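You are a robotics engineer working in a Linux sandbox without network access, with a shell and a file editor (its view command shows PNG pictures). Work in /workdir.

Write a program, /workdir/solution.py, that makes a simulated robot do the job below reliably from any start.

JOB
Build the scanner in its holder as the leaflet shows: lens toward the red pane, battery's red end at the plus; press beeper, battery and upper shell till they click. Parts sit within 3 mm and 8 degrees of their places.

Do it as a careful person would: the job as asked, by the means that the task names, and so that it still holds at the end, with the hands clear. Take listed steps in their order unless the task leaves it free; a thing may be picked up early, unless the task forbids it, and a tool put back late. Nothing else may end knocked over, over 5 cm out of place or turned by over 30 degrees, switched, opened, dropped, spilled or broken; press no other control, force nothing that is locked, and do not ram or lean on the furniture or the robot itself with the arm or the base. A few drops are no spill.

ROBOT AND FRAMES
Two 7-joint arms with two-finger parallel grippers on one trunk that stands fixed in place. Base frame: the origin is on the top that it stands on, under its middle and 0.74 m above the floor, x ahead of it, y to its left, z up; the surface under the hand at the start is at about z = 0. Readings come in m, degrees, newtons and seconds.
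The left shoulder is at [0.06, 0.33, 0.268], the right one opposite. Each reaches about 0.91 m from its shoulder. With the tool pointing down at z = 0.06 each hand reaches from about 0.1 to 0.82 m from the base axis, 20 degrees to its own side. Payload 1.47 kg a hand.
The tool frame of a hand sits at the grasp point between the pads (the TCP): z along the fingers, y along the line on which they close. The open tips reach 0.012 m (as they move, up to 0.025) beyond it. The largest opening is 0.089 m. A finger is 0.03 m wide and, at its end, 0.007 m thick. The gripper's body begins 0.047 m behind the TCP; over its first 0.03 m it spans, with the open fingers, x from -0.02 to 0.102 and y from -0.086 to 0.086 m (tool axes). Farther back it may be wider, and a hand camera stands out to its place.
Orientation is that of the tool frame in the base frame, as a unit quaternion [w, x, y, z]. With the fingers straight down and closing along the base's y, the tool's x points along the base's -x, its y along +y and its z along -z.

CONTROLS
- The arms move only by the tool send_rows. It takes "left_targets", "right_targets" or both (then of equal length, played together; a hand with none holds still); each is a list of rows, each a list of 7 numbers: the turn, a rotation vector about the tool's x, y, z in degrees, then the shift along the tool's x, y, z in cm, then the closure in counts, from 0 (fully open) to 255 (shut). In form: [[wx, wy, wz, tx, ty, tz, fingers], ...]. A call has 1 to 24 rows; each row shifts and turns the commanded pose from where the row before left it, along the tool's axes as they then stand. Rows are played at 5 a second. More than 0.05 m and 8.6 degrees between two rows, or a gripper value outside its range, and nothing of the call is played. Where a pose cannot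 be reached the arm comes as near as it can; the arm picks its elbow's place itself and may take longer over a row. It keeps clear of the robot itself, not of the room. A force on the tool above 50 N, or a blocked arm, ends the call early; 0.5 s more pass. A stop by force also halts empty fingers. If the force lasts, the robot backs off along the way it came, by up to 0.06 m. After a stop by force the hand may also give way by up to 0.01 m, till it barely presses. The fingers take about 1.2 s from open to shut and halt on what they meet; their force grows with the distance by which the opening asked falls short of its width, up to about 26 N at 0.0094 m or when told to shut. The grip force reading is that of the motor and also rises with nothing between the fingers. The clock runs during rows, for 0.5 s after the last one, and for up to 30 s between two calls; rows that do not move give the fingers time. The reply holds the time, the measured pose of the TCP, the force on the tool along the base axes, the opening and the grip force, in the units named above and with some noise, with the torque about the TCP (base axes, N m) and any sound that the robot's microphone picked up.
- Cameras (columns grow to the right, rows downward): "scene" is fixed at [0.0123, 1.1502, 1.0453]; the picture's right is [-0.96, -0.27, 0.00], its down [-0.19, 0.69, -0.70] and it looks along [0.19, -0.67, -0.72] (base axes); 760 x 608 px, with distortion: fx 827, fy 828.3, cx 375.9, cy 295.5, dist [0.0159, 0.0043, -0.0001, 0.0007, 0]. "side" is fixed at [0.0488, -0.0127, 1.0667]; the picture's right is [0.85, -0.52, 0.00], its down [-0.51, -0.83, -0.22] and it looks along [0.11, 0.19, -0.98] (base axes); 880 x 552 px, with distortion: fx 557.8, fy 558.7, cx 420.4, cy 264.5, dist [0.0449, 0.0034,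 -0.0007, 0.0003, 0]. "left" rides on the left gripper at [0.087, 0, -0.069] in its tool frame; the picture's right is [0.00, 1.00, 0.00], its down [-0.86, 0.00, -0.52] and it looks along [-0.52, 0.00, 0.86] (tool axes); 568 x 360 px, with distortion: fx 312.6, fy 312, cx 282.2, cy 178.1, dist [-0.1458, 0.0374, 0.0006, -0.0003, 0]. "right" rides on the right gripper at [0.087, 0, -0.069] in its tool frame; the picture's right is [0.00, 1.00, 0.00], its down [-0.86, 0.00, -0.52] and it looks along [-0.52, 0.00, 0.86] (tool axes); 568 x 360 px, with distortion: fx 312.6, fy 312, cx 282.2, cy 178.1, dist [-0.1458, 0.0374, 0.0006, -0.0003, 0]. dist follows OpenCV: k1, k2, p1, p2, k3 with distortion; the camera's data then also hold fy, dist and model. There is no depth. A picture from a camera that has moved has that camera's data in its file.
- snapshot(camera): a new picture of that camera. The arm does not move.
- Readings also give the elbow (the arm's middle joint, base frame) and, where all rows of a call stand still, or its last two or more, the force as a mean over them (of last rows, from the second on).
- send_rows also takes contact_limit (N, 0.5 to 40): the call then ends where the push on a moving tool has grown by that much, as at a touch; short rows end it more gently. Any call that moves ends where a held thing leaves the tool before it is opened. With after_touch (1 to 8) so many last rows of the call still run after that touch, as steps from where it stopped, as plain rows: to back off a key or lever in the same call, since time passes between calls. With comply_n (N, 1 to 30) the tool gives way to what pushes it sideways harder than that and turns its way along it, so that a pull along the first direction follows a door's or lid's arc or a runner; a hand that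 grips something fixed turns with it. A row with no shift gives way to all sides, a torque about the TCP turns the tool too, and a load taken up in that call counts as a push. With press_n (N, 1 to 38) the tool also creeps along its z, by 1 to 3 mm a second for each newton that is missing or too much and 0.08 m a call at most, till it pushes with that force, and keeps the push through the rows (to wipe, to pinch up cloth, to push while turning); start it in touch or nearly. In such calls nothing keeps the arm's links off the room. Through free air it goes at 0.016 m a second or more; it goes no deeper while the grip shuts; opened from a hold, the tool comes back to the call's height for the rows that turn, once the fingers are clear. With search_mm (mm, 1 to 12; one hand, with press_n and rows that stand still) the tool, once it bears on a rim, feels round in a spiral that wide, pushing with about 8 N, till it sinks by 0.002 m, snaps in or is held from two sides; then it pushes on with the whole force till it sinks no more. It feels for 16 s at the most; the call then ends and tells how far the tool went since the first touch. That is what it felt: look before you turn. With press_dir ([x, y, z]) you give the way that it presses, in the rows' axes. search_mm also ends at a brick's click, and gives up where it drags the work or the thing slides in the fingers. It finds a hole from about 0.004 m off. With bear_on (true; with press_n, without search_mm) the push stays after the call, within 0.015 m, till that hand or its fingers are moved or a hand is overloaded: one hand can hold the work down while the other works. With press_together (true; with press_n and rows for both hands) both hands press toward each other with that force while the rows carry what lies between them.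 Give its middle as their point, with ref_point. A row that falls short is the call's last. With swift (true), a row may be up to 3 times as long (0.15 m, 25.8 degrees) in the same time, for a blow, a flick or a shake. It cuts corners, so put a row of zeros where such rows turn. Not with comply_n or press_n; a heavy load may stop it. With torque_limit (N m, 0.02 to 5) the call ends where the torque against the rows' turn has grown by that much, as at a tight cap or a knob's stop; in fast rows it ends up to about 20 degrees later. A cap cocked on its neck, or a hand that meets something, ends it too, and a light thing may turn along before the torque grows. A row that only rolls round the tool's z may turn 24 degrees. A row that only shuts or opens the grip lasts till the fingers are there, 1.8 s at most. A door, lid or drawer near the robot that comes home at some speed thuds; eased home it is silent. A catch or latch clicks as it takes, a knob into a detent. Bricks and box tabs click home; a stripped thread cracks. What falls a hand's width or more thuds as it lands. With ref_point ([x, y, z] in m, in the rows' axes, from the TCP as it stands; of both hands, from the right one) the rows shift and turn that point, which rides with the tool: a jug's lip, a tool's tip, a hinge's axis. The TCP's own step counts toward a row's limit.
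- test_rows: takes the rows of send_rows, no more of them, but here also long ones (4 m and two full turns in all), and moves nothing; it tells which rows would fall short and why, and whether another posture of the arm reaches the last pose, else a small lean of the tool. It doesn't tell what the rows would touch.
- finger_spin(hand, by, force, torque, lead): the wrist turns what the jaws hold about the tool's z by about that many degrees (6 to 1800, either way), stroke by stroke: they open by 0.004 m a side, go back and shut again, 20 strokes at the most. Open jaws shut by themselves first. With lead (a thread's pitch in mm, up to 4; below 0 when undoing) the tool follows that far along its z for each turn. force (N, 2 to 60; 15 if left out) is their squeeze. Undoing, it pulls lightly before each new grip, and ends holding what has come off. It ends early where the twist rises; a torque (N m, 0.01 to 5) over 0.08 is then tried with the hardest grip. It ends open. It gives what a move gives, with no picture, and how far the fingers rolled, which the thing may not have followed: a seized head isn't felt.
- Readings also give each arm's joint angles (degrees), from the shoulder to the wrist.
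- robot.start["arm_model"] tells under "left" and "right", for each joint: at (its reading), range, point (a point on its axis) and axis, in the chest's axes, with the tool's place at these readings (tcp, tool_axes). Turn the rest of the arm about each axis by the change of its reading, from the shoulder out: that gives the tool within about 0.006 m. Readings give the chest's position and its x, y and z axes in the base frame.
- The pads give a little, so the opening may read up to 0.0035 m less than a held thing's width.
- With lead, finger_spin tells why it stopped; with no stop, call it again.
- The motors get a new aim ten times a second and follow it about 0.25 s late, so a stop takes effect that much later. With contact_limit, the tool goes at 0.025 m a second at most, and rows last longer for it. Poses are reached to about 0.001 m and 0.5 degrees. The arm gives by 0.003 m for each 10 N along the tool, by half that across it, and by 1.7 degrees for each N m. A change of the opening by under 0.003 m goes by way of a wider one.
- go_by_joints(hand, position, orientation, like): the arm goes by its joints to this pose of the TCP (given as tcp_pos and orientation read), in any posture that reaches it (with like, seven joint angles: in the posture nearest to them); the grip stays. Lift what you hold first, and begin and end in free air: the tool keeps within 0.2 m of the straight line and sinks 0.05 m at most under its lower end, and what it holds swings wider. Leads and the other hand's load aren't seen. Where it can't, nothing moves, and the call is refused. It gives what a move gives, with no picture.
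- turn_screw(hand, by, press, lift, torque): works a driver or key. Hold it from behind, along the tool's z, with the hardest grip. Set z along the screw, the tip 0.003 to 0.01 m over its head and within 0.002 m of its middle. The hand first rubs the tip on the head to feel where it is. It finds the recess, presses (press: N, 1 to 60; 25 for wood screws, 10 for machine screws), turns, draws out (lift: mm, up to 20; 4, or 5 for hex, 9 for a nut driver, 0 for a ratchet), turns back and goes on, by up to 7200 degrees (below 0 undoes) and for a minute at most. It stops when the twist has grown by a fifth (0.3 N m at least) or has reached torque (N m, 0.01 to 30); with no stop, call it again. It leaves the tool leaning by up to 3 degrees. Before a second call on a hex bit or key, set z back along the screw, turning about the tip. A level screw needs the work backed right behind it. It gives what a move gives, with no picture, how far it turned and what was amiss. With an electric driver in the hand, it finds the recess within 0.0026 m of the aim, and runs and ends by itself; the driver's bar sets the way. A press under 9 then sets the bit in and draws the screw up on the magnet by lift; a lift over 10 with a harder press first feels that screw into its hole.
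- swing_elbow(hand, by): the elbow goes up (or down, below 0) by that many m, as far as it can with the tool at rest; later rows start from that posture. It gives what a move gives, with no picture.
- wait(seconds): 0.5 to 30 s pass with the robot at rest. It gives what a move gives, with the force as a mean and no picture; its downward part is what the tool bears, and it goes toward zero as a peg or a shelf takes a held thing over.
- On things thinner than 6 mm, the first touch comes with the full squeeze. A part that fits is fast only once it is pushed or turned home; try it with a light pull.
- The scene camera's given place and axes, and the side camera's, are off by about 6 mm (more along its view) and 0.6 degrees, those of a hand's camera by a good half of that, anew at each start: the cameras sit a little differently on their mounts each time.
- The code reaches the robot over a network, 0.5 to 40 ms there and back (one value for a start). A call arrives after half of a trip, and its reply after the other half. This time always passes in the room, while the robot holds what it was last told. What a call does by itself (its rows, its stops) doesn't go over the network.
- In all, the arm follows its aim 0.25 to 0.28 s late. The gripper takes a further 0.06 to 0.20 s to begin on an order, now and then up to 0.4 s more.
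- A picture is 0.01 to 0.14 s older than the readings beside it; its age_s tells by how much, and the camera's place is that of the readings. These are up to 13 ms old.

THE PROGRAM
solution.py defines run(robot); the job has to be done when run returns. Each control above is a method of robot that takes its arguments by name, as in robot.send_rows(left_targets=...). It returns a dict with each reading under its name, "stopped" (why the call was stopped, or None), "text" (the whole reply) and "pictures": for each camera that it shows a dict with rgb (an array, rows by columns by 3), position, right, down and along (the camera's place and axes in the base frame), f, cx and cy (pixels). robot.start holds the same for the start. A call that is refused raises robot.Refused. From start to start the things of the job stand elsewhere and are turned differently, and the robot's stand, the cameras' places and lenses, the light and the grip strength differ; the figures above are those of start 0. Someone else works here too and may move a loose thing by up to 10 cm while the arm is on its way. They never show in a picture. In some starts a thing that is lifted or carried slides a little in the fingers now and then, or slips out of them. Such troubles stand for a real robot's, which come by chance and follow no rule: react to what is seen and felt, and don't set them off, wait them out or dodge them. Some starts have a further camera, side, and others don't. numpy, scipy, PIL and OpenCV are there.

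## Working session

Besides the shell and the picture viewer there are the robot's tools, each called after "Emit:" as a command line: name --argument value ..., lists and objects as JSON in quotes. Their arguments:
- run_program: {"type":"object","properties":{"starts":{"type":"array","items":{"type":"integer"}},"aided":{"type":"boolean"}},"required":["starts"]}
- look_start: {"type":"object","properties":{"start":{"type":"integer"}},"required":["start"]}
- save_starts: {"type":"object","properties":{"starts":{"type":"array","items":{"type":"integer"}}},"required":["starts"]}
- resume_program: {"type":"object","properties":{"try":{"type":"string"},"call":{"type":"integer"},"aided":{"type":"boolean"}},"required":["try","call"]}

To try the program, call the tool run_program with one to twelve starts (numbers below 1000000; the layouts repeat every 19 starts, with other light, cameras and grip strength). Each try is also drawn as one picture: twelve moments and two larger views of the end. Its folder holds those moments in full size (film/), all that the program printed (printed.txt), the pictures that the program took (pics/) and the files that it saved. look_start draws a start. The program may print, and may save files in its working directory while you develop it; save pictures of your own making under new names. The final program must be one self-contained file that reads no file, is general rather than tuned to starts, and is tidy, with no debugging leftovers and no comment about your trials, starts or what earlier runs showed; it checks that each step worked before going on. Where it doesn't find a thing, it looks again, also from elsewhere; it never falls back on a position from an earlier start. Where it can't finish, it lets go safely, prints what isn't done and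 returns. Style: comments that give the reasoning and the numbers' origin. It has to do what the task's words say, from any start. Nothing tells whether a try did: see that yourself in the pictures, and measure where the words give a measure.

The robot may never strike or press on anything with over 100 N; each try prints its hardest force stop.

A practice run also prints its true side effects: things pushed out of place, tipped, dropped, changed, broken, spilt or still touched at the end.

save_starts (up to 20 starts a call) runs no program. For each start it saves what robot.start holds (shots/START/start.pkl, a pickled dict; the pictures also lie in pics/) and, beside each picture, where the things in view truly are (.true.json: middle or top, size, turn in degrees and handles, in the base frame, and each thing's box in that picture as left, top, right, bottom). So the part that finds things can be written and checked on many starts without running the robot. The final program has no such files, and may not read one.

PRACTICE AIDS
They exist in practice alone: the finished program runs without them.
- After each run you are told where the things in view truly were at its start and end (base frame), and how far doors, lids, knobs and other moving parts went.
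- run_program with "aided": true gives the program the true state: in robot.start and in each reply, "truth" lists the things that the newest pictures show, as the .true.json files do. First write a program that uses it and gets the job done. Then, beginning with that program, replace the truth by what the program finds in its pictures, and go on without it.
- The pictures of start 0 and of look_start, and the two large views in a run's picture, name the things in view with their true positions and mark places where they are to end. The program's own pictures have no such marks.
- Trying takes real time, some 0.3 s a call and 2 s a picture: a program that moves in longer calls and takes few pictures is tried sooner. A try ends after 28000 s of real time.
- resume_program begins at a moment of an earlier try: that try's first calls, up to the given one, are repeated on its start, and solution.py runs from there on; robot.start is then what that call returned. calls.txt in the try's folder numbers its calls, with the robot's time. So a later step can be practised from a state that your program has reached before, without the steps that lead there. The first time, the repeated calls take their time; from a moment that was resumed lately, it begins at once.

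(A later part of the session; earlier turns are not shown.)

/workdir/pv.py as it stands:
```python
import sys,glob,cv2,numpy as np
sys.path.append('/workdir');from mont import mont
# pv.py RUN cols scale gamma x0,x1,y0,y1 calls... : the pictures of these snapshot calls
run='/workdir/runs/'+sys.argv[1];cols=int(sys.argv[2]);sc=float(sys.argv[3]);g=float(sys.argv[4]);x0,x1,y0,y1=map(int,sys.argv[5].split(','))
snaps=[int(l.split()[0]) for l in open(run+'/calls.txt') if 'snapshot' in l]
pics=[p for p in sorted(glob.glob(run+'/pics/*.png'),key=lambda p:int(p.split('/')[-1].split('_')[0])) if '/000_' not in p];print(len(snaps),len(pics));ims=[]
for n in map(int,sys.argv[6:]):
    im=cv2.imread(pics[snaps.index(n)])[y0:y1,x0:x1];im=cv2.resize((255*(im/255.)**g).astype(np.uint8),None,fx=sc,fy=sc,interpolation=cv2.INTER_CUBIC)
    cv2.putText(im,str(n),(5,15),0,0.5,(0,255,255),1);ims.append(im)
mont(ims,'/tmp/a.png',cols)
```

View /tmp/a71.png

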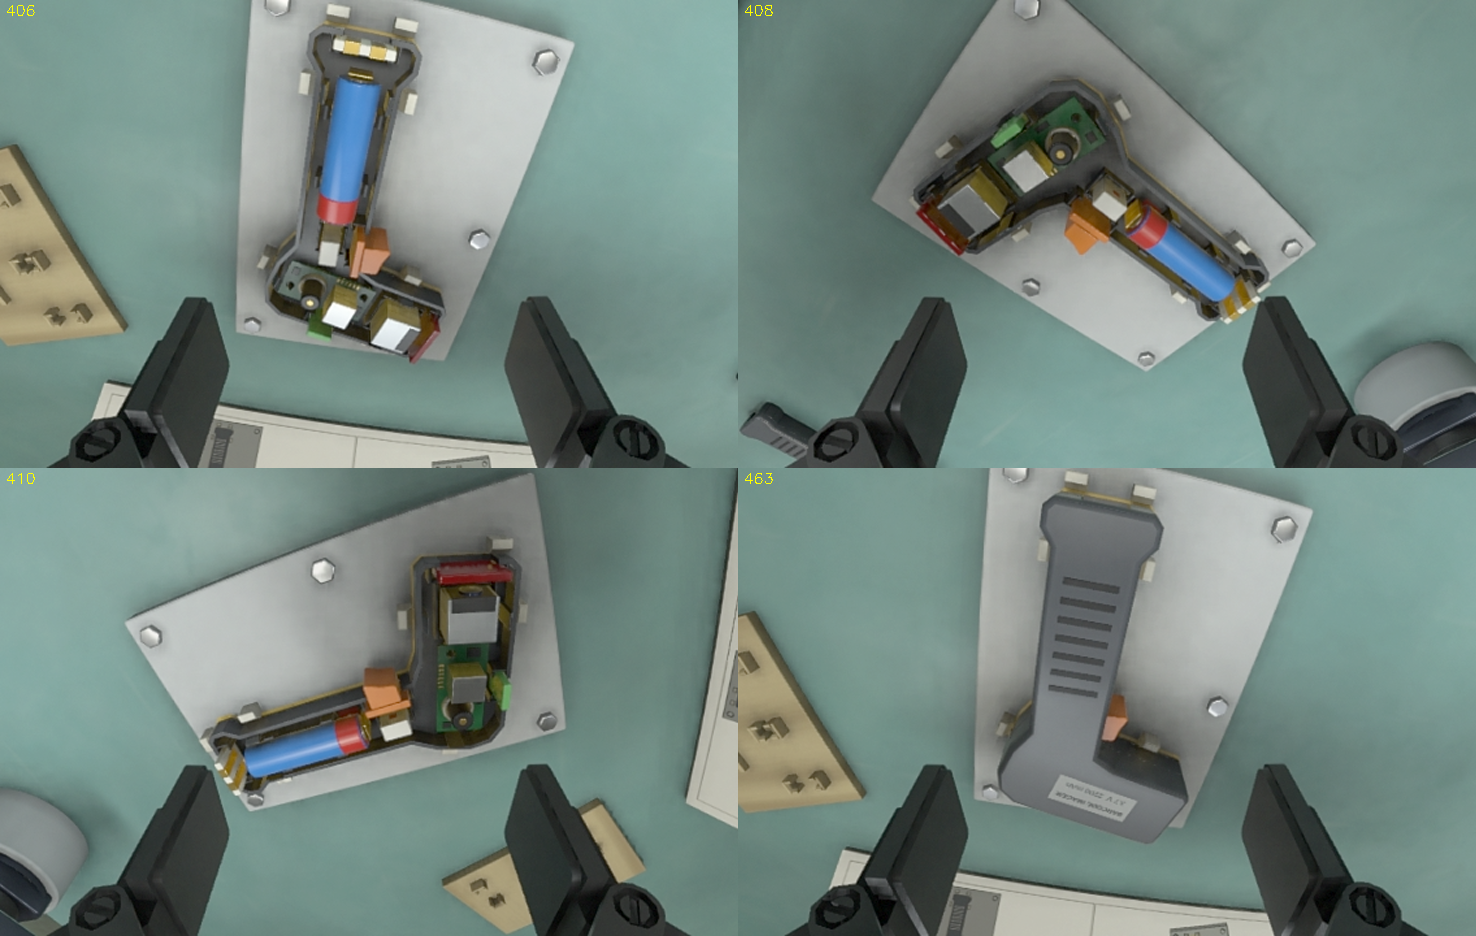

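View /tmp/a72.png

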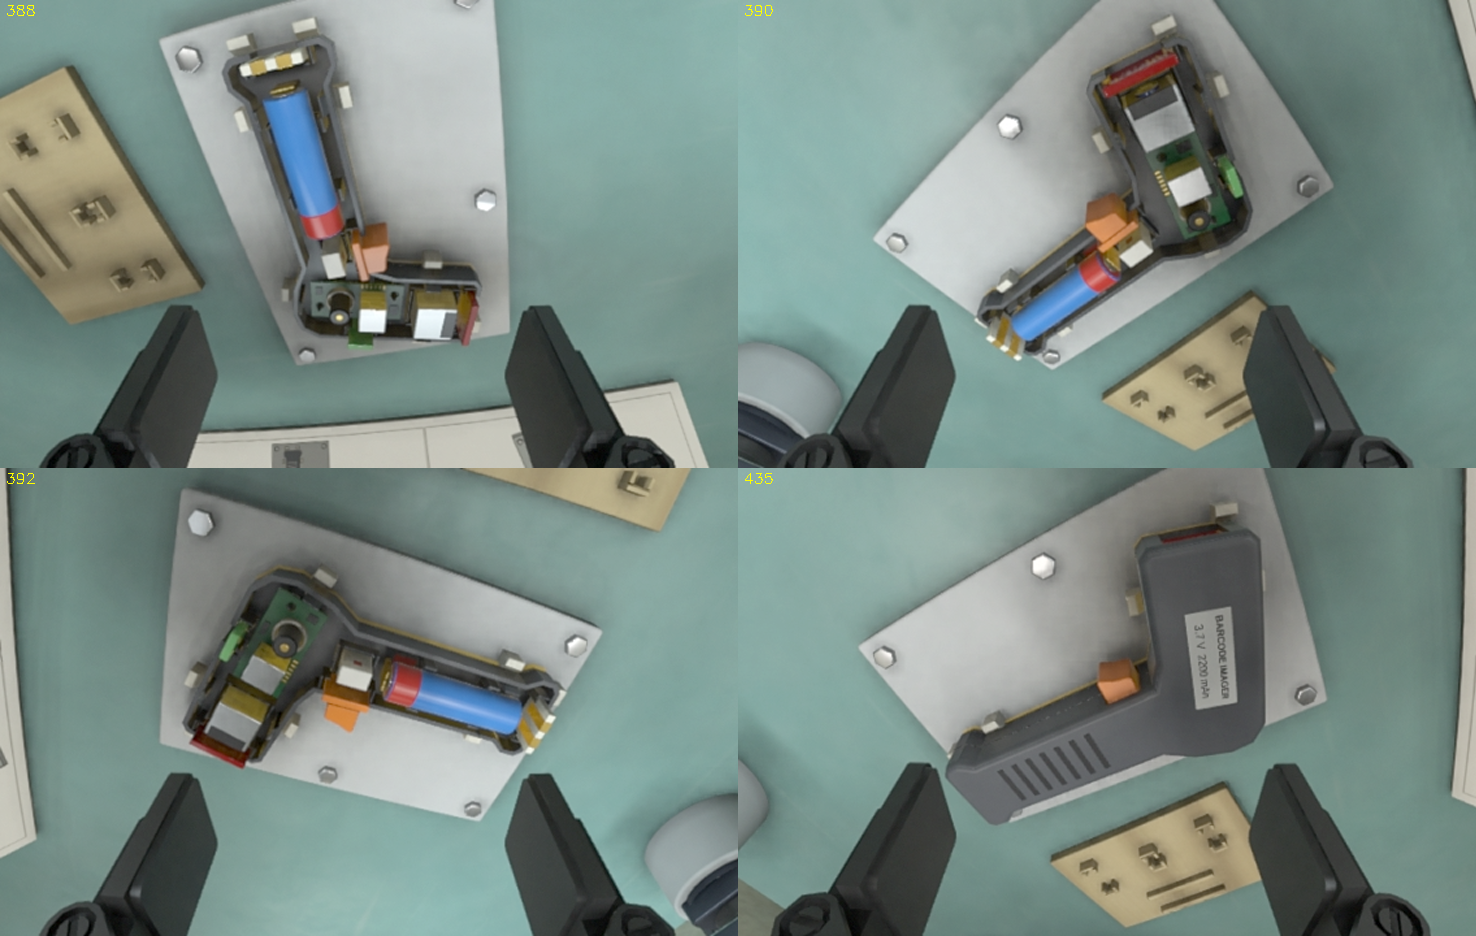

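Emit:
run_program --starts '[77,78,79,80,81,82]'

```text
start 77: the program ran to its end; ended at 622 s after 425 calls; force stops 0; side effects: none; picture: runs/050_start77/film.png
truly, at the start (base frame, m): lower scanner shell middle [0.195, 0.182, 0.011], turned -99.0 degrees; red scanner pane middle [0.228, -0.128, 0.02], turned -106.0 degrees; green lamp lens middle [0.272, -0.14, 0.02], turned -106.0 degrees; charging contact plate middle [0.315, -0.153, 0.02], turned -106.0 degrees; scan engine middle [0.153, -0.252, 0.011], turned 157.0 degrees; green circuit board middle [0.327, -0.055, 0.009], turned 161.0 degrees; white trigger switch middle [0.335, -0.279, 0.011], turned 9.0 degrees; orange trigger middle [0.226, -0.285, 0.011], turned -145.0 degrees; black beeper middle [0.175, 0.047, 0.008], turned 37.0 degrees; blue battery middle [0.257, -0.192, 0.017], turned -106.0 degrees; upper scanner shell middle [0.292, 0.48, 0.009], turned -151.0 degrees; leaflet middle [0.563, 0.023, 0.133], turned -77.0 degrees; small parts rack middle [0.265, -0.164, 0.008], turned -106.0 degrees
truly, at the end (base frame, m): lower scanner shell middle [0.305, 0.05, 0.023], turned -90.0 degrees; red scanner pane middle [0.371, 0.093, 0.029], turned -15.0 degrees; green lamp lens middle [0.374, 0.032, 0.029], turned -105.0 degrees; charging contact plate middle [0.223, 0.031, 0.029], turned 89.0 degrees; scan engine middle [0.366, 0.074, 0.028], turned -105.0 degrees; green circuit board middle [0.355, 0.033, 0.03], turned -105.0 degrees; white trigger switch middle [0.317, 0.03, 0.028], turned -90.0 degrees; orange trigger middle [0.318, 0.05, 0.028], turned -90.0 degrees; black beeper middle [0.351, 0.025, 0.03], turned 168.0 degrees; blue battery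 middle [0.268, 0.03, 0.029], turned -90.0 degrees; upper scanner shell middle [0.305, 0.05, 0.038], turned -90.0 degrees; small parts rack middle [0.264, -0.164, 0.008], turned -106.0 degrees
The scanner is built.

start 78: the program ran to its end; ended at 656 s after 443 calls; force stops 0; side effects: none; picture: runs/050_start78/film.png
truly, at the start (base frame, m): lower scanner shell middle [0.266, 0.286, 0.011], turned -97.0 degrees; red scanner pane middle [0.138, -0.136, 0.02], turned -88.0 degrees; green lamp lens middle [0.183, -0.134, 0.02], turned -88.0 degrees; charging contact plate middle [0.228, -0.133, 0.02], turned -88.0 degrees; scan engine middle [0.18, -0.263, 0.011], turned 40.0 degrees; green circuit board middle [0.461, -0.241, 0.009], turned 52.0 degrees; white trigger switch middle [0.257, -0.054, 0.011], turned 60.0 degrees; orange trigger middle [0.36, 0.19, 0.011], turned -60.0 degrees; black beeper middle [0.343, -0.239, 0.008], turned -168.0 degrees; blue battery middle [0.185, -0.188, 0.017], turned -88.0 degrees; upper scanner shell middle [0.302, 0.493, 0.009], turned -109.0 degrees; leaflet middle [0.538, 0.093, 0.133], turned -93.0 degrees; small parts rack middle [0.184, -0.159, 0.008], turned -88.0 degrees
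truly, at the end (base frame, m): lower scanner shell middle [0.305, 0.05, 0.023], turned -90.0 degrees; red scanner pane middle [0.371, 0.092, 0.029], turned -15.0 degrees; green lamp lens middle [0.373, 0.031, 0.029], turned -105.0 degrees; charging contact plate middle [0.222, 0.03, 0.029], turned -90.0 degrees; scan engine middle [0.365, 0.074, 0.028], turned -105.0 degrees; green circuit board middle [0.355, 0.033, 0.03], turned -105.0 degrees; white trigger switch middle [0.317, 0.03, 0.028], turned 90.0 degrees; orange trigger middle [0.318, 0.049, 0.028], turned -90.0 degrees; black beeper middle [0.35, 0.025, 0.03], turned -115.0 degrees; blue battery middle [0.268, 0.029, 0.03], turned -89.0 degrees; upper scanner shell middle [0.305, 0.05, 0.038], turned -90.0 degrees
The scanner is built.

start 79: the program ran to its end; ended at 917 s after 593 calls; force stops 0; side effects: none; picture: runs/050_start79/film.png
truly, at the start (base frame, m): lower scanner shell middle [0.393, 0.109, 0.011], turned 86.0 degrees; red scanner pane middle [0.301, -0.217, 0.02], turned -74.0 degrees; green lamp lens middle [0.344, -0.205, 0.02], turned -74.0 degrees; charging contact plate middle [0.387, -0.193, 0.02], turned -74.0 degrees; scan engine middle [0.485, -0.127, 0.011], turned 106.0 degrees; green circuit board middle [0.21, -0.426, 0.009], turned 28.0 degrees; white trigger switch middle [0.197, -0.252, 0.011], turned -33.0 degrees; orange trigger middle [0.182, -0.171, 0.011], turned 176.0 degrees; black beeper middle [0.213, -0.305, 0.008], turned 95.0 degrees; blue battery middle [0.358, -0.256, 0.017], turned -74.0 degrees; upper scanner shell middle [0.211, 0.312, 0.009], turned 7.0 degrees; leaflet middle [0.615, -0.026, 0.133], turned -91.0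 degrees; small parts rack middle [0.351, -0.229, 0.008], turned -74.0 degrees
truly, at the end (base frame, m): lower scanner shell middle [0.306, -0.05, 0.023], turned -90.0 degrees; red scanner pane middle [0.371, -0.007, 0.029], turned -15.0 degrees; green lamp lens middle [0.373, -0.068, 0.029], turned 75.0 degrees; charging contact plate middle [0.222, -0.07, 0.029], turned -90.0 degrees; scan engine middle [0.366, -0.026, 0.028], turned -105.0 degrees; green circuit board middle [0.354, -0.067, 0.03], turned -105.0 degrees; white trigger switch middle [0.317, -0.07, 0.028], turned -90.0 degrees; orange trigger middle [0.317, -0.05, 0.028], turned -90.0 degrees; black beeper middle [0.35, -0.075, 0.03], turned -150.0 degrees; blue battery middle [0.268, -0.07, 0.029], turned -90.0 degrees; upper scanner shell middle [0.306, -0.05, 0.038], turned -90.0 degrees; small parts rack middle [0.351, -0.229, 0.008], turned -74.0 degrees
Trying again: the trigger slipped out of the fingers.
Trying again: the battery slipped out of the fingers.
The scanner is built.

start 80: the program ran to its end; ended at 815 s after 530 calls; force stops 0; side effects: none; picture: runs/050_start80/film.png
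truly, at the start (base frame, m): lower scanner shell middle [0.396, 0.206, 0.011], turned 43.0 degrees; red scanner pane middle [0.268, -0.074, 0.02], turned -94.0 degrees; green lamp lens middle [0.313, -0.077, 0.02], turned -94.0 degrees; charging contact plate middle [0.358, -0.08, 0.02], turned -94.0 degrees; scan engine middle [0.141, -0.017, 0.011], turned 156.0 degrees; green circuit board middle [0.289, -0.271, 0.009], turned 171.0 degrees; white trigger switch middle [0.31, -0.319, 0.011], turned -104.0 degrees; orange trigger middle [0.458, -0.25, 0.011], turned -93.0 degrees; black beeper middle [0.161, -0.201, 0.008], turned -22.0 degrees; blue battery middle [0.309, -0.131, 0.017], turned -94.0 degrees; upper scanner shell middle [0.462, 0.436, 0.009], turned -145.0 degrees; leaflet middle [0.604, 0.07, 0.133], turned -90.0 degrees; small parts rack middle [0.311, -0.102, 0.008], turned -94.0 degrees
truly, at the end (base frame, m): lower scanner shell middle [0.306, 0.05, 0.023], turned -90.0 degrees; red scanner pane middle [0.371, 0.092, 0.029], turned 165.0 degrees; green lamp lens middle [0.374, 0.032, 0.029], turned -105.0 degrees; charging contact plate middle [0.224, 0.031, 0.029], turned 90.0 degrees; scan engine middle [0.367, 0.075, 0.028], turned -105.0 degrees; green circuit board middle [0.355, 0.034, 0.03], turned -105.0 degrees; white trigger switch middle [0.319, 0.031, 0.028], turned -90.0 degrees; orange trigger middle [0.318, 0.05, 0.028], turned -90.0 degrees; black beeper middle [0.351, 0.026, 0.03], turned 88.0 degrees; blue battery middle [0.269, 0.03, 0.029], turned -89.0 degrees; upper scanner shell middle [0.306, 0.05, 0.038], turned -90.0 degrees
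Trying again: the trigger switch slipped out of the fingers.
Trying again: the upper shell slipped out of the fingers.
The scanner is built.

start 81: the program ran to its end; ended at 1883 s after 980 calls; force stops 0; side effects: none; picture: runs/050_start81/film.png
truly, at the start (base frame, m): lower scanner shell middle [0.205, 0.199, 0.011], turned 103.0 degrees; red scanner pane middle [0.099, -0.126, 0.02], turned -76.0 degrees; green lamp lens middle [0.143, -0.115, 0.02], turned -76.0 degrees; charging contact plate middle [0.187, -0.104, 0.02], turned -76.0 degrees; scan engine middle [0.31, -0.295, 0.011], turned 101.0 degrees; green circuit board middle [0.159, -0.289, 0.009], turned -174.0 degrees; white trigger switch middle [0.441, -0.24, 0.011], turned -131.0 degrees; orange trigger middle [0.222, -0.377, 0.011], turned -15.0 degrees; black beeper middle [0.289, -0.261, 0.008], turned -3.0 degrees; blue battery middle [0.156, -0.167, 0.017], turned -76.0 degrees; upper scanner shell middle [0.313, 0.383, 0.009], turned -70.0 degrees; leaflet middle [0.552, -0.002, 0.133], turned -87.0 degrees; small parts rack middle [0.149, -0.139, 0.008], turned -76.0 degrees
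truly, at the end (base frame, m): lower scanner shell middle [0.256, 0.05, 0.023], turned -90.0 degrees; red scanner pane middle [0.321, 0.092, 0.029], turned -15.0 degrees; green lamp lens middle [0.324, 0.031, 0.029], turned -105.0 degrees; charging contact plate middle [0.173, 0.03, 0.029], turned -90.0 degrees; scan engine middle [0.316, 0.074, 0.028], turned -105.0 degrees; green circuit board middle [0.305, 0.033, 0.03], turned -105.0 degrees; white trigger switch middle [0.268, 0.03, 0.028], turned 90.0 degrees; orange trigger middle [0.268, 0.049, 0.028], turned -90.0 degrees; black beeper middle [0.301, 0.024, 0.03], turned -92.0 degrees; blue battery middle [0.218, 0.03, 0.029], turned -90.0 degrees; upper scanner shell middle [0.256, 0.05, 0.038], turned -90.0 degrees
Trying again: the trigger does not sit right.
Trying again: the battery did not click.
Trying again: the battery slipped out of the fingers.
Trying again: the fingers did not get a proper hold of the battery.
The scanner is built.

start 82: the program ran to its end; ended at 711 s after 464 calls; force stops 0; side effects: none; picture: runs/050_start82/film.png
truly, at the start (base frame, m): lower scanner shell middle [0.361, 0.441, 0.011], turned 68.0 degrees; red scanner pane middle [0.253, 0.071, 0.02], turned -93.0 degrees; green lamp lens middle [0.298, 0.069, 0.02], turned -93.0 degrees; charging contact plate middle [0.343, 0.067, 0.02], turned -93.0 degrees; scan engine middle [0.113, 0.032, 0.011], turned 154.0 degrees; green circuit board middle [0.491, 0.029, 0.009], turned 53.0 degrees; white trigger switch middle [0.213, -0.164, 0.011], turned 76.0 degrees; orange trigger middle [0.37, -0.076, 0.011], turned -34.0 degrees; black beeper middle [0.316, -0.069, 0.008], turned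 -102.0 degrees; blue battery middle [0.295, 0.015, 0.017], turned -93.0 degrees; upper scanner shell middle [0.097, 0.592, 0.009], turned -95.0 degrees; small parts rack middle [0.297, 0.044, 0.008], turned -93.0 degrees; leaflet middle [0.61, 0.295, 0.133], turned -92.0 degrees
truly, at the end (base frame, m): lower scanner shell middle [0.305, 0.25, 0.023], turned -90.0 degrees; red scanner pane middle [0.371, 0.292, 0.029], turned -15.0 degrees; green lamp lens middle [0.373, 0.231, 0.029], turned -105.0 degrees; charging contact plate middle [0.223, 0.229, 0.029], turned 89.0 degrees; scan engine middle [0.366, 0.274, 0.028], turned -105.0 degrees; green circuit board middle [0.355, 0.232, 0.03], turned -105.0 degrees; white trigger switch middle [0.318, 0.23, 0.028], turned 90.0 degrees; orange trigger middle [0.318, 0.25, 0.028], turned -90.0 degrees; black beeper middle [0.351, 0.224, 0.03], turned 150.0 degrees; blue battery middle [0.268, 0.23, 0.029], turned -90.0 degrees; upper scanner shell middle [0.305, 0.25, 0.038], turned -90.0 degrees; leaflet middle [0.61, 0.295, 0.133], turned -92.0 degrees
Trying again: the lower shell slipped out of the fingers.
The scanner is built.
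```

```bash
cp /workdir/solution.py /workdir/dev/final_049.py; cd /workdir; grep -n -i "switch" solution.py | cut -c1-220 | head -40
```

```text
347:SWITCH = Part(
348:    "trigger switch",
382:PARTS = [LOWER, ENGINE, PANE, LENS, BOARD, BEEPER, SWITCH, TRIGGER, BATTERY, CONTACT, UPPER]
1747:        loose = [part for part in (UPPER, LOWER, TRIGGER, BOARD, SWITCH, ENGINE, BEEPER) if part not in self.done]
```

```bash
cd /workdir; sed -n 340,382p solution.py; head -3 runs/050_start81/calls.txt | cut -c1-300; for s in 79 80 81; do echo $s; grep snapshot runs/050_start$s/calls.txt | tail -14 | awk '{printf "%s ", $1}'; echo; done; grep -n -i "click" solution.py | cut -c1-200
```

```text
    + [Prism(circle(9, -2, 8), 1.6, 6, None, "t"), mark(circle(9, -2, 6.3), 6.1, "green"),
       block(-15.5, -1.8, -7.7, 7.7, 1.6, 17, "metal", "tu")],
    seat=HEAD * at(3.78, 52.3, 8.8), grip=at(-8.65, -3, 10, 90), width=13.7, guided=5, low=2.5)
BEEPER = Part(
    "beeper", [Prism(circle(0, 0, 5.45), 0, 16, "black"), mark(circle(0, 0, 1.9, 12), 16.1, "gold")],
    seat=BOARD.seat * at(9, -2, 1.6), grip=at(7, -0.4, 10.5, -3), width=11, period=30, axis=2,
    cues=[(UP, ("gold", (0, 0, 16)), ("black", (3.8, 0, 16)))], press=[(7, 0, 16)], low=2.5)
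SWITCH = Part(
    "trigger switch",
    [block(-4.5, 4.5, -7, 7, 0, 21, "white")]
    + [mark(rect(12.3, 16.1, -1.9, 1.9), 4.6, "plus", at(0, 0, 0, turn) * about_y(-90)) for turn in (0, 180)],
    seat=at(20, 12.56, FLOOR), grip=at(0, 3, 14, 90), width=9, period=180, low=3.5,
    cues=[((side, 0, 0), ("plus", (4.5 * side, 0, 14.2)), ("white", (4.5 * side, 0, 18.5))) for side in (1, -1)])
TRIGGER = Part(
    "trigger",
    [Prism([(8.4, -10.8), (8.4, 10.8), (4.5, 10.8), (4.5, 7.3), (-4.4, 7.3), (-5.6, 1.1), (-8.7, -6.1), (-8.3, -7.3),
            (4.5, -7.3), (4.5, -10.8)], 0, 22, "orange")],
    seat=at(0.45, 12.56, FLOOR), grip=at(-2, 0, 14), width=21.6)
# The battery's red end and the shell's plus both lie toward +y.
BATTERY = Part(
    "battery",
    [Prism(circle(0, 0, 9), y0, y1, colour, place=at(0, 0, 9) * about_x(-90))
     for y0, y1, colour in ((-32.5, 20, "blue"), (20, 32.5, "red"))],
    seat=at(20.04, -37.2, 7.6), grip=at(0, 0, 6, 90), width=18, axis=1, in_rack=at(30.7, 0, RACK_TOP),
    cues=[(n, ("red", np.add((0, 26, 9), 9 * n)), ("blue", np.add((0, -26, 9), 9 * n)))
          for n in apply(spin([0, 1, 0], np.arange(0.0, 360, 90)), UP)],
    press=[(0, 0, 18)], guided=8, low=5.5)  # the fingers land on the shell's rim 4 mm before the battery is down
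CONTACT = Part(
    "contact plate",
    [block(-11.9, 11.9, -1.9, 1.9, 0, 23, "tin")]
    + [block(x, x + 5.2, -2, 2, 4.3, 23.1, "gold", "bu") for x in (-7.6, 2.4)],
    seat=at(20.08, -82.2, FLOOR), grip=at(0, -4, 15, 90), width=24, period=180, in_rack=at(-24.6, 45, RACK_TOP),
    cues=[((0, side, 0), ("gold", (5, 2 * side, 20.8)), ("tin", (0, 2 * side, 20.8))) for side in (1, -1)])
UPPER = Part(
    "upper shell",
    [Prism(OUTLINE, 0, 15.5, "shell", "tb"), Prism(BEVELLED, 15.5, 17, "shell", ""),
     mark(rect(-22, 22, -9, 9), 17.1, "label", at(0.4, 54.2, 0, -15))]
    + [mark(rect(9.2, 31.3, -10.9 - 8 * k, -7.9 - 8 * k), 17.1, "shell") for k in range(7)],
    seat=at(0, 0, 16.7), grip=at(20, -13, 5, 90), width=36,
    press=[(18, 15, 17), (-25, 60, 17), (28, 48, 17), (20, -62, 17)], guided=8, low=3)

# In the leaflet's order.
PARTS = [LOWER, ENGINE, PANE, LENS, BOARD, BEEPER, SWITCH, TRIGGER, BATTERY, CONTACT, UPPER]
1 1.2 s send_rows
2 3.4 s go_by_joints
3 5.6 s go_by_joints
79
509 519 521 523 528 532 537 546 550 556 561 586 588 590 
80
472 474 476 478 480 482 484 486 490 495 500 525 527 529 
81
903 907 913 918 928 930 932 934 938 943 948 975 977 979 
227:    in_rack: where the rack keeps it. press: where to press it (mm) if it has to click. guided: the
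1471:        self.part, self.clicked = None, set()  # the part being worked on, and those heard to click
1484:        if re.search("heard.*(snap|click)", reply["text"]):
1485:            self.clicked.add(self.part)
1688:        self.done, self.clicked = set(), self.cell.clicked
1987:            while heights[-1] > part.low and not self.has_clicked(part) and searches < 3:
1994:            if heights[-1] <= part.low or self.has_clicked(part):
2029:    def has_clicked(self, part):
2030:        return len(part.press) > 0 and part in self.clicked
2033:        """Press a part with the shut fingertips till it has clicked and is down all over."""
2045:                if force is None or (height < 2 * MM and part in self.clicked) or height > part.guided:
2051:        if height > 2 * MM and part not in self.clicked:
2052:            self.give_up_on(part, spot, Failed(f"the {part.name} did not click"))
2123:        if self.has_clicked(part):
2142:            if arm.closure == SHUT and (not arm.load or self.has_clicked(arm.load.part)):
```

View /workdir/runs/050_start81/film.png

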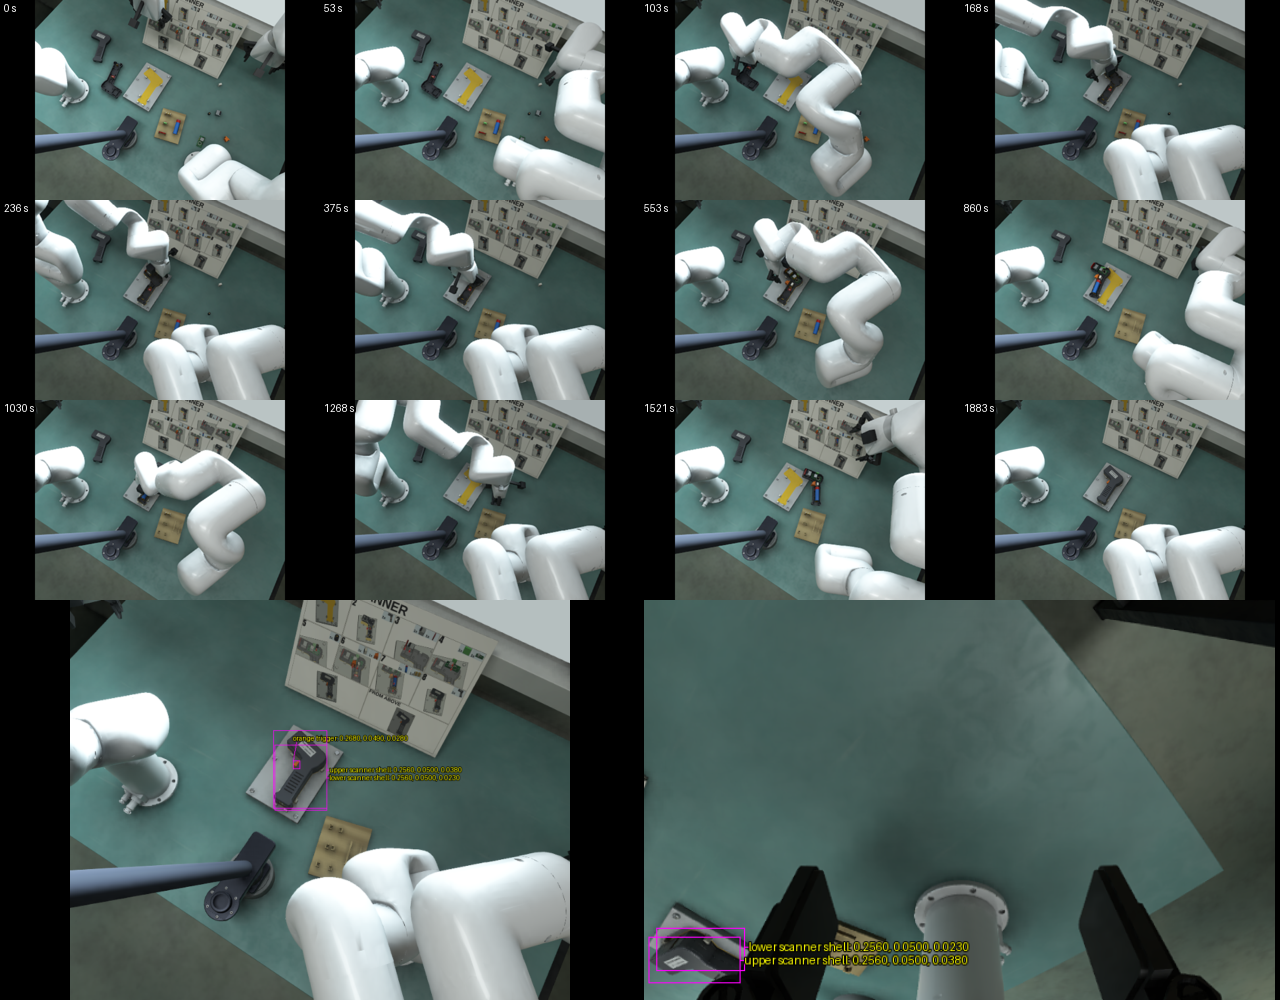

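```bash
cd /workdir; sed -n 1955,2160p solution.py
```

```text
        if again and not in_place and part is not UPPER:  # that one hides too much of it
            raise Failed("the lower shell seems to have shifted")
        arm.align(self.goal(part).raised(0.015) * arm.load.tool)
        return self.goal(part)

    def feel_round(self, arm, place, radius):
        """Rub the held part round on what it has landed on, so that it drops in where it fits."""
        if arm.load.part not in (LOWER, UPPER):
            arm.send([STILL] * 2, press_n=8, search_mm=3)
            return
        # That push would tilt a long shell in the fingers and slide it off. It gets a lighter one, in
        # four loops of that radius (mm), and turns a little too: half a degree is 0.8 mm at its ends.
        t = np.arange(1, 25) / 24
        loops = radius * abs(np.sin(np.pi * t)) ** 0.7 * np.exp(2j * np.pi * (4 * t + self.cell.random.random()))
        poses = [place * at(xy.real, xy.imag, 0, turn) for xy, turn in zip(loops, 0.5 * np.sin(6 * np.pi * t))]
        arm.send(arm.rows_through([pose * arm.load.tool for pose in poses], 0.01), press_n=3)

    def insert(self, arm):
        """Feel the held part into its seat.

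        Camera and arm together are good to about 1 mm, the fits to about half that. So a part often
        lands on a rim, and the hand then feels round for the opening.
        """
        grip, part = arm.load, arm.load.part

        def height():
            return (goal.inv() * arm.pose * grip.tool.inv()).t[2]

        for again in (False, True, True):
            goal = self.hover(arm, again)
            arm.feel(goal.raised(-MM) * grip.tool, 4)
            heights, searches = [np.inf, height()], 0
            while heights[-1] > part.low and not self.has_clicked(part) and searches < 3:
                if heights[-1] < min(part.guided, heights[-2] - 0.35 * MM):
                    arm.push(12)
                else:
                    self.feel_round(arm, goal.raised(heights[-1]), 1.7 + 0.5 * searches)
                    searches += 1
                heights.append(height())
            if heights[-1] <= part.low or self.has_clicked(part):
                if not len(part.press):
                    arm.push(8)
                return
            arm.move(arm.pose.raised(0.02))  # drawn out aslant, it would jam and lift the shell
        raise Failed(f"the {part.name} does not go into its seat")

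    def seat(self, seat):
        """Carry the held part over its seat, set it in and let go."""
        arm, part = seat.arm, seat.grip.part
        arm.travel(above(seat.pose * seat.grip.tool), seat.q)
        arm.check_way(seat.pose * arm.load.tool)
        self.insert(arm)
        self.places[part] = self.goal(part)
        arm.open_to(arm.width + 4 * MM)
        arm.move(arm.pose.raised(0.03))

    def refit_shell(self, views, hiding=()):
        """The shell has half a millimetre of play in the holder, so follow it from picture to picture.
        Tells whether it was seen there."""
        shell = self.places[LOWER]
        seen, share = refine(LOWER, shell, views, FLAT, (3, 2, 1.5), self.table.others(LOWER, shell.t) + list(hiding))
        if share >= FITS and seen.gap(shell)[0] < 2 * MM:
            self.places[LOWER] = Pose.flat(*(seen.t + shell.t) / 2, shell.yaw + wrap(seen.yaw - shell.yaw) / 2)
        return share >= FITS

    def check_shell(self):
        """Put the lower shell back on the list if it has left the holder. What is in it will go along."""
        views = self.holder_again()
        if views and not self.refit_shell(views):
            for part in self.done:
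                del self.places[part]
            self.table.lose(LOWER, self.holder_middle)
            self.done.remove(LOWER)

    def has_clicked(self, part):
        return len(part.press) > 0 and part in self.clicked

    def press(self, seat):
        """Press a part with the shut fingertips till it has clicked and is down all over."""
        arm, part, hand = seat.arm, seat.grip.part, seat.pose * seat.grip.tool
        if arm.pose.gap(hand)[0] > 0.05:
            arm.travel(above(hand), seat.q)
        for spot in self.goal(part)(part.press):
            tip = Pose(hand.R, spot - hand.R[:, 2] * tip_reach(0))
            arm.closure = COUNTS[0]
            arm.move(tip.raised(0.025), settle=5)
            arm.move(tip.raised(0.008))
            arm.feel(tip.raised(-0.004), 4)
            for force in (10, 16, 24, None):
                height = arm.pose.t[2] - tip.t[2]
                if force is None or (height < 2 * MM and part in self.clicked) or height > part.guided:
                    break
                arm.push(force)
            arm.move(tip.raised(0.025))
            if height > 4 * MM:
                break  # it lies on something, and pressing elsewhere would only wedge it
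        if height > 2 * MM and part not in self.clicked:
            self.give_up_on(part, spot, Failed(f"the {part.name} did not click"))

    def is_seated(self, part, pose):
        return part.is_near(pose, self.goal(part), 2.5 * MM, 7)

    def sits(self, part, views):
        """Whether the pictures show a part in its seat."""
        goal = self.goal(part)
        around = self.table.others(part, goal.t)
        fits = [refine(part, start, views, (1, 1, 2, 3, 3, 3), (3, 2, 1.5), around)
                for start in (goal, goal.raised(4 * MM))]
        pose, share = max(fits, key=lambda fit: fit[1])
        marks = np.mean([view.marks(part, pose, around) for view in views])
        # Amid the shell's many edges an empty seat gets a share of up to 0.5.
        return share > 0.58 and marks > NO_MARKS and self.is_seated(part, pose)

    def inspect(self, part):
        """Check from three sides that a part sits as it should, and that those before it still do."""
        arm, views = self.look_round(self.holder_middle, 3)
        if len(views) < 2:
            raise Failed("neither hand gets round the holder")
        if part is not UPPER:
            self.refit_shell(views)
        checked = [UPPER] if part is UPPER else self.done | {part}
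        self.places.update({other: self.goal(other) for other in checked if other is not LOWER})
        amiss = [other for other in checked if not self.sits(other, views)]
        for other in amiss:
            self.table.lose(other, self.places[other].t)
        self.done = (self.done | {part}) - set(amiss)
        if not amiss:
            self.holder_views = arm, views

    def way_to_clear(self, part):
        """A (pick, put) that takes the nearest loose neighbour away from a part that is hemmed in, or None."""
        spot = self.places[part](part.middle)
        gaps = {other: np.linalg.norm(self.places[other](other.points) - spot, axis=1).min()
                for other in self.missing if other is not part and other in self.places}
        relays = (Planner(self.cell, other, self.goal(other)).relay(self.places[other])
                  for other in sorted(gaps, key=gaps.get) if gaps[other] < 0.04 + part.size.max() / 2)
        return next(filter(None, relays), None)

    def fetch(self, planner):
        """Take a part to its seat and return how, or else set it down where that will be easier."""
        part, pose = planner.part, self.places[planner.part]
        way = planner.direct(pose)
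        # A pick at the very end of a joint's range is left to a relay, if there is an easier one.
        relay = planner.relay(pose) if way is None or way[0].cost > 2.5 else None
        if relay is None and way is None:
            relay = self.way_to_clear(part)
        if relay is None and way is None:
            for arm in self.arms:
                arm.barred.clear()
            self.give_up_on(part, pose.t, Failed(f"neither arm can take the {part.name} where it lies"))
        if way is None or (relay is not None and relay[0].cost < way[0].cost):
            pick, put = relay
            self.pick(pick)
            self.put_down(put)
            raise Moved
        pick, seat = way
        self.pick(pick)
        self.seat(seat)
        return seat

    def fit(self, part):
        """One attempt to get a part from where it is into its seat."""
        self.cell.part = part
        if self.shaken and LOWER in self.done and part is not UPPER:
            self.check_shell()
        self.shaken = False
        if part is not self.missing[0]:
            return  # an earlier part has come out, and has to go back first
        if self.has_clicked(part):
            self.places[part] = self.goal(part)  # pulling at it now would lift the whole scanner
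        elif part not in self.places:
            self.search(part)
        planner = Planner(self.cell, part, self.goal(part))
        if not planner.seats:
            raise Failed(f"neither arm reaches the seat of the {part.name}")
        seat = min(planner.seats, key=lambda seat: seat.cost)
        if not self.is_seated(part, self.places[part]):
            seat = self.fetch(planner)
        if len(part.press):
            self.press(seat)
        self.inspect(part)
        if part not in self.done:
            raise Failed(f"the {part.name} does not sit right")

    def free_hands(self):
        """After a step that went wrong: set down what is held, and lift the hands."""
        for arm in self.arms:
            if arm.closure == SHUT and (not arm.load or self.has_clicked(arm.load.part)):
                arm.open_to(arm.width + 6 * MM)
            arm.rise()
            if arm.load:
                grip = arm.load
                put = next(Planner(self.cell, grip.part, None).puts(arm, grip, arm.pose.t), None)
                if put is None:
                    raise Failed(f"there is no room to set the {grip.part.name} down")
                self.put_down(put)

    def persist(self, step, *arguments):
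        """Repeat a step till it works."""
        failures = Counter()
        for _ in range(ATTEMPTS):
            try:
                self.free_hands()
                return step(*arguments)
            except Moved:
                continue  # no failure: it only takes a new plan
```

```bash
cd /workdir; awk '$2>540 && $2<900' runs/050_start81/calls.txt | awk '{printf "%s:%s:%s ", $1,$2,substr($4,1,4)}'; echo
```

```text
351:552.7:go_b 352:552.7:snap 353:554.7:send 354:554.7:test 355:556.0:send 356:556.0:snap 357:557.4:send 358:558.3:send 359:559.8:send 360:561.3:send 361:561.3:snap 362:562.9:send 363:563.6:go_b 364:563.6:test 365:564.7:send 366:564.7:snap 367:565.9:send 368:566.8:send 369:569.5:send 370:570.8:send 371:571.9:send 372:573.0:send 373:574.4:send 374:577.0:go_b 375:578.8:send 376:578.8:snap 377:581.8:go_b 378:581.8:snap 379:584.9:go_b 380:584.9:snap 381:591.6:go_b 382:594.3:go_b 383:597.0:go_b 384:597.0:snap 385:599.8:send 386:599.9:test 387:601.4:send 388:601.4:snap 389:602.6:send 390:603.5:send 391:605.2:send 392:606.7:send 393:606.7:snap 394:608.5:send 395:610.5:go_b 396:610.5:test 397:611.6:send 398:611.6:snap 399:612.7:send 400:613.6:send 401:615.8:send 402:617.5:send 403:618.8:send 404:620.0:send 405:621.7:send 406:622.6:send 407:623.5:send 408:624.4:send 409:625.7:send 410:628.4:go_b 411:630.4:go_b 412:633.0:go_b 413:633.0:snap 414:636.9:go_b 415:636.9:snap 416:639.9:go_b 417:639.9:snap 418:645.9:go_b 419:645.9:snap 420:649.0:go_b 421:649.0:snap 422:652.0:go_b 423:652.0:snap 424:654.2:go_b 425:654.2:snap 426:657.4:go_b 427:657.4:snap 428:660.5:go_b 429:660.6:snap 430:672.4:go_b 431:672.4:snap 432:674.8:go_b 433:674.8:snap 434:676.7:go_b 435:676.7:snap 436:679.1:go_b 437:679.1:snap 438:710.8:go_b 439:710.8:snap 440:712.9:send 441:712.9:test 442:714.2:send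 443:714.2:snap 444:715.6:send 445:716.5:send 446:717.8:send 447:718.5:send 448:720.0:send 449:720.0:snap 450:721.6:send 451:722.9:go_b 452:724.9:wait 453:726.2:send 454:730.6:go_b 455:732.5:send 456:732.5:snap 457:735.5:go_b 458:735.5:snap 459:738.6:go_b 460:738.6:snap 461:744.6:go_b 462:744.6:snap 463:747.7:go_b 464:747.7:snap 465:750.7:go_b 466:750.7:snap 467:752.7:go_b 468:752.8:snap 469:755.9:go_b 470:755.9:snap 471:759.1:go_b 472:759.1:snap 473:761.5:go_b 474:761.5:snap 475:763.8:go_b 476:763.8:snap 477:765.9:go_b 478:765.9:snap 479:768.2:go_b 480:768.2:snap 481:787.1:go_b 482:787.1:snap 483:789.4:go_b 484:789.4:snap 485:791.5:go_b 486:791.5:snap 487:793.8:go_b 488:793.8:snap 489:824.4:go_b 490:824.4:snap 491:826.7:go_b 492:826.7:snap 493:828.8:go_b 494:828.8:snap 495:831.1:go_b 496:831.1:snap 497:860.0:go_b 498:861.9:go_b 499:863.0:go_b 500:865.8:send 501:865.8:snap 502:867.0:go_b 503:867.0:snap 504:868.9:go_b 505:868.9:snap 506:870.1:go_b 507:870.1:snap 508:872.5:go_b 509:874.4:go_b 510:874.4:snap 511:875.7:go_b 512:875.7:snap 513:877.6:go_b 514:877.6:snap 515:878.8:go_b 516:878.9:snap 517:886.7:go_b 518:886.7:snap 519:888.8:go_b 520:888.8:snap 521:891.8:go_b 522:891.8:snap 523:894.2:go_b 524:894.3:snap 
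```

```bash
cd /workdir; python3 pv.py 050_start81 3 0.9 0.7 0,568,0,360 366 376 378 380 393 398 413 415 417 439 443 449 456 458 460; grep -n "^39[4-9]\|^40[0-9]\|^41[0-3]" runs/050_start81/calls.txt; sed -n 2160,2205p solution.py; grep -n "def give_up_on" -A14 solution.py
```

```text
289 289
394:394 608.5 s send_rows
395:395 610.5 s go_by_joints
396:396 610.5 s test_rows
397:397 611.6 s send_rows
398:398 611.6 s snapshot
399:399 612.7 s send_rows
400:400 613.6 s send_rows
401:401 615.8 s send_rows
402:402 617.5 s send_rows
403:403 618.8 s send_rows
404:404 620.0 s send_rows
405:405 621.7 s send_rows
406:406 622.6 s send_rows
407:407 623.5 s send_rows
408:408 624.4 s send_rows
409:409 625.7 s send_rows
410:410 628.4 s go_by_joints
411:411 630.4 s go_by_joints
412:412 633.0 s go_by_joints
413:413 633.0 s snapshot
                continue  # no failure: it only takes a new plan
            except self.troubles as trouble:
                self.shaken = True
                failures[str(trouble)] += not isinstance(trouble, Dropped)  # a slip is chance
                if failures[str(trouble)] == REPEATS:
                    raise Failed(str(trouble)) from trouble
                print(f"Trying again: {trouble}.")
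        raise Failed("too many attempts went wrong")

    @property
    def missing(self):
        return [part for part in PARTS if part not in self.done]

    def build_in(self, part):
        self.persist(self.fit, part)

    def build(self):
        self.persist(self.get_bearings)
        # An inspection may put an earlier part back on the list.
        for _ in range(3 * len(PARTS)):
            if self.missing:
                self.build_in(self.missing[0])

    def withdraw(self):
        """Take the empty hands well clear of the work."""
        for arm in self.arms:
            self.persist(arm.park)

    def let_go(self):
        """The last resort for a part that could not be set down elsewhere: lower it where it is."""
        for arm in self.arms:
            if arm.load:
                arm.feel(arm.pose.raised(-arm.pose.t[2]), 3, step=0.006)
                arm.open_to(arm.width + SPARES[1])
                arm.rise()


def run(robot):
    job = Job(robot)
    for step in (job.build, job.withdraw, job.let_go):
        try:
            step()
        except job.troubles as trouble:
            print(f"Stopped: {trouble}.")
    missing = [part.name for part in job.missing]
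    print("Not fitted: " + ", ".join(missing) + "." if missing else "The scanner is built.")
1847:    def give_up_on(self, part, spot, trouble):
1848-        """Forget where a part is, so that the next attempt begins with a search round a spot."""
1849-        self.table.lose(part, spot)
1850-        raise trouble
1851-
1852-    def confirm(self, pick, expected):
1853-        """Look at the part from the hand above it; returns the picture and the part's pose."""
1854-        part, view = pick.grip.part, pick.arm.look()
1855-        if part in self.racked:
1856-            self.refit_rack([view])
1857-            expected = min(part.twins(self.places[part]), key=lambda twin: twin.gap(expected)[1])
1858-        if view.shows(expected(part.points)).sum() < 30:
1859-            return view, expected  # a hand that leans back looks past it
1860-        share, pose = self.table.track(part, expected, view)
1861-        marks = view.marks(part, pose, self.table.others(part, pose.t))
```

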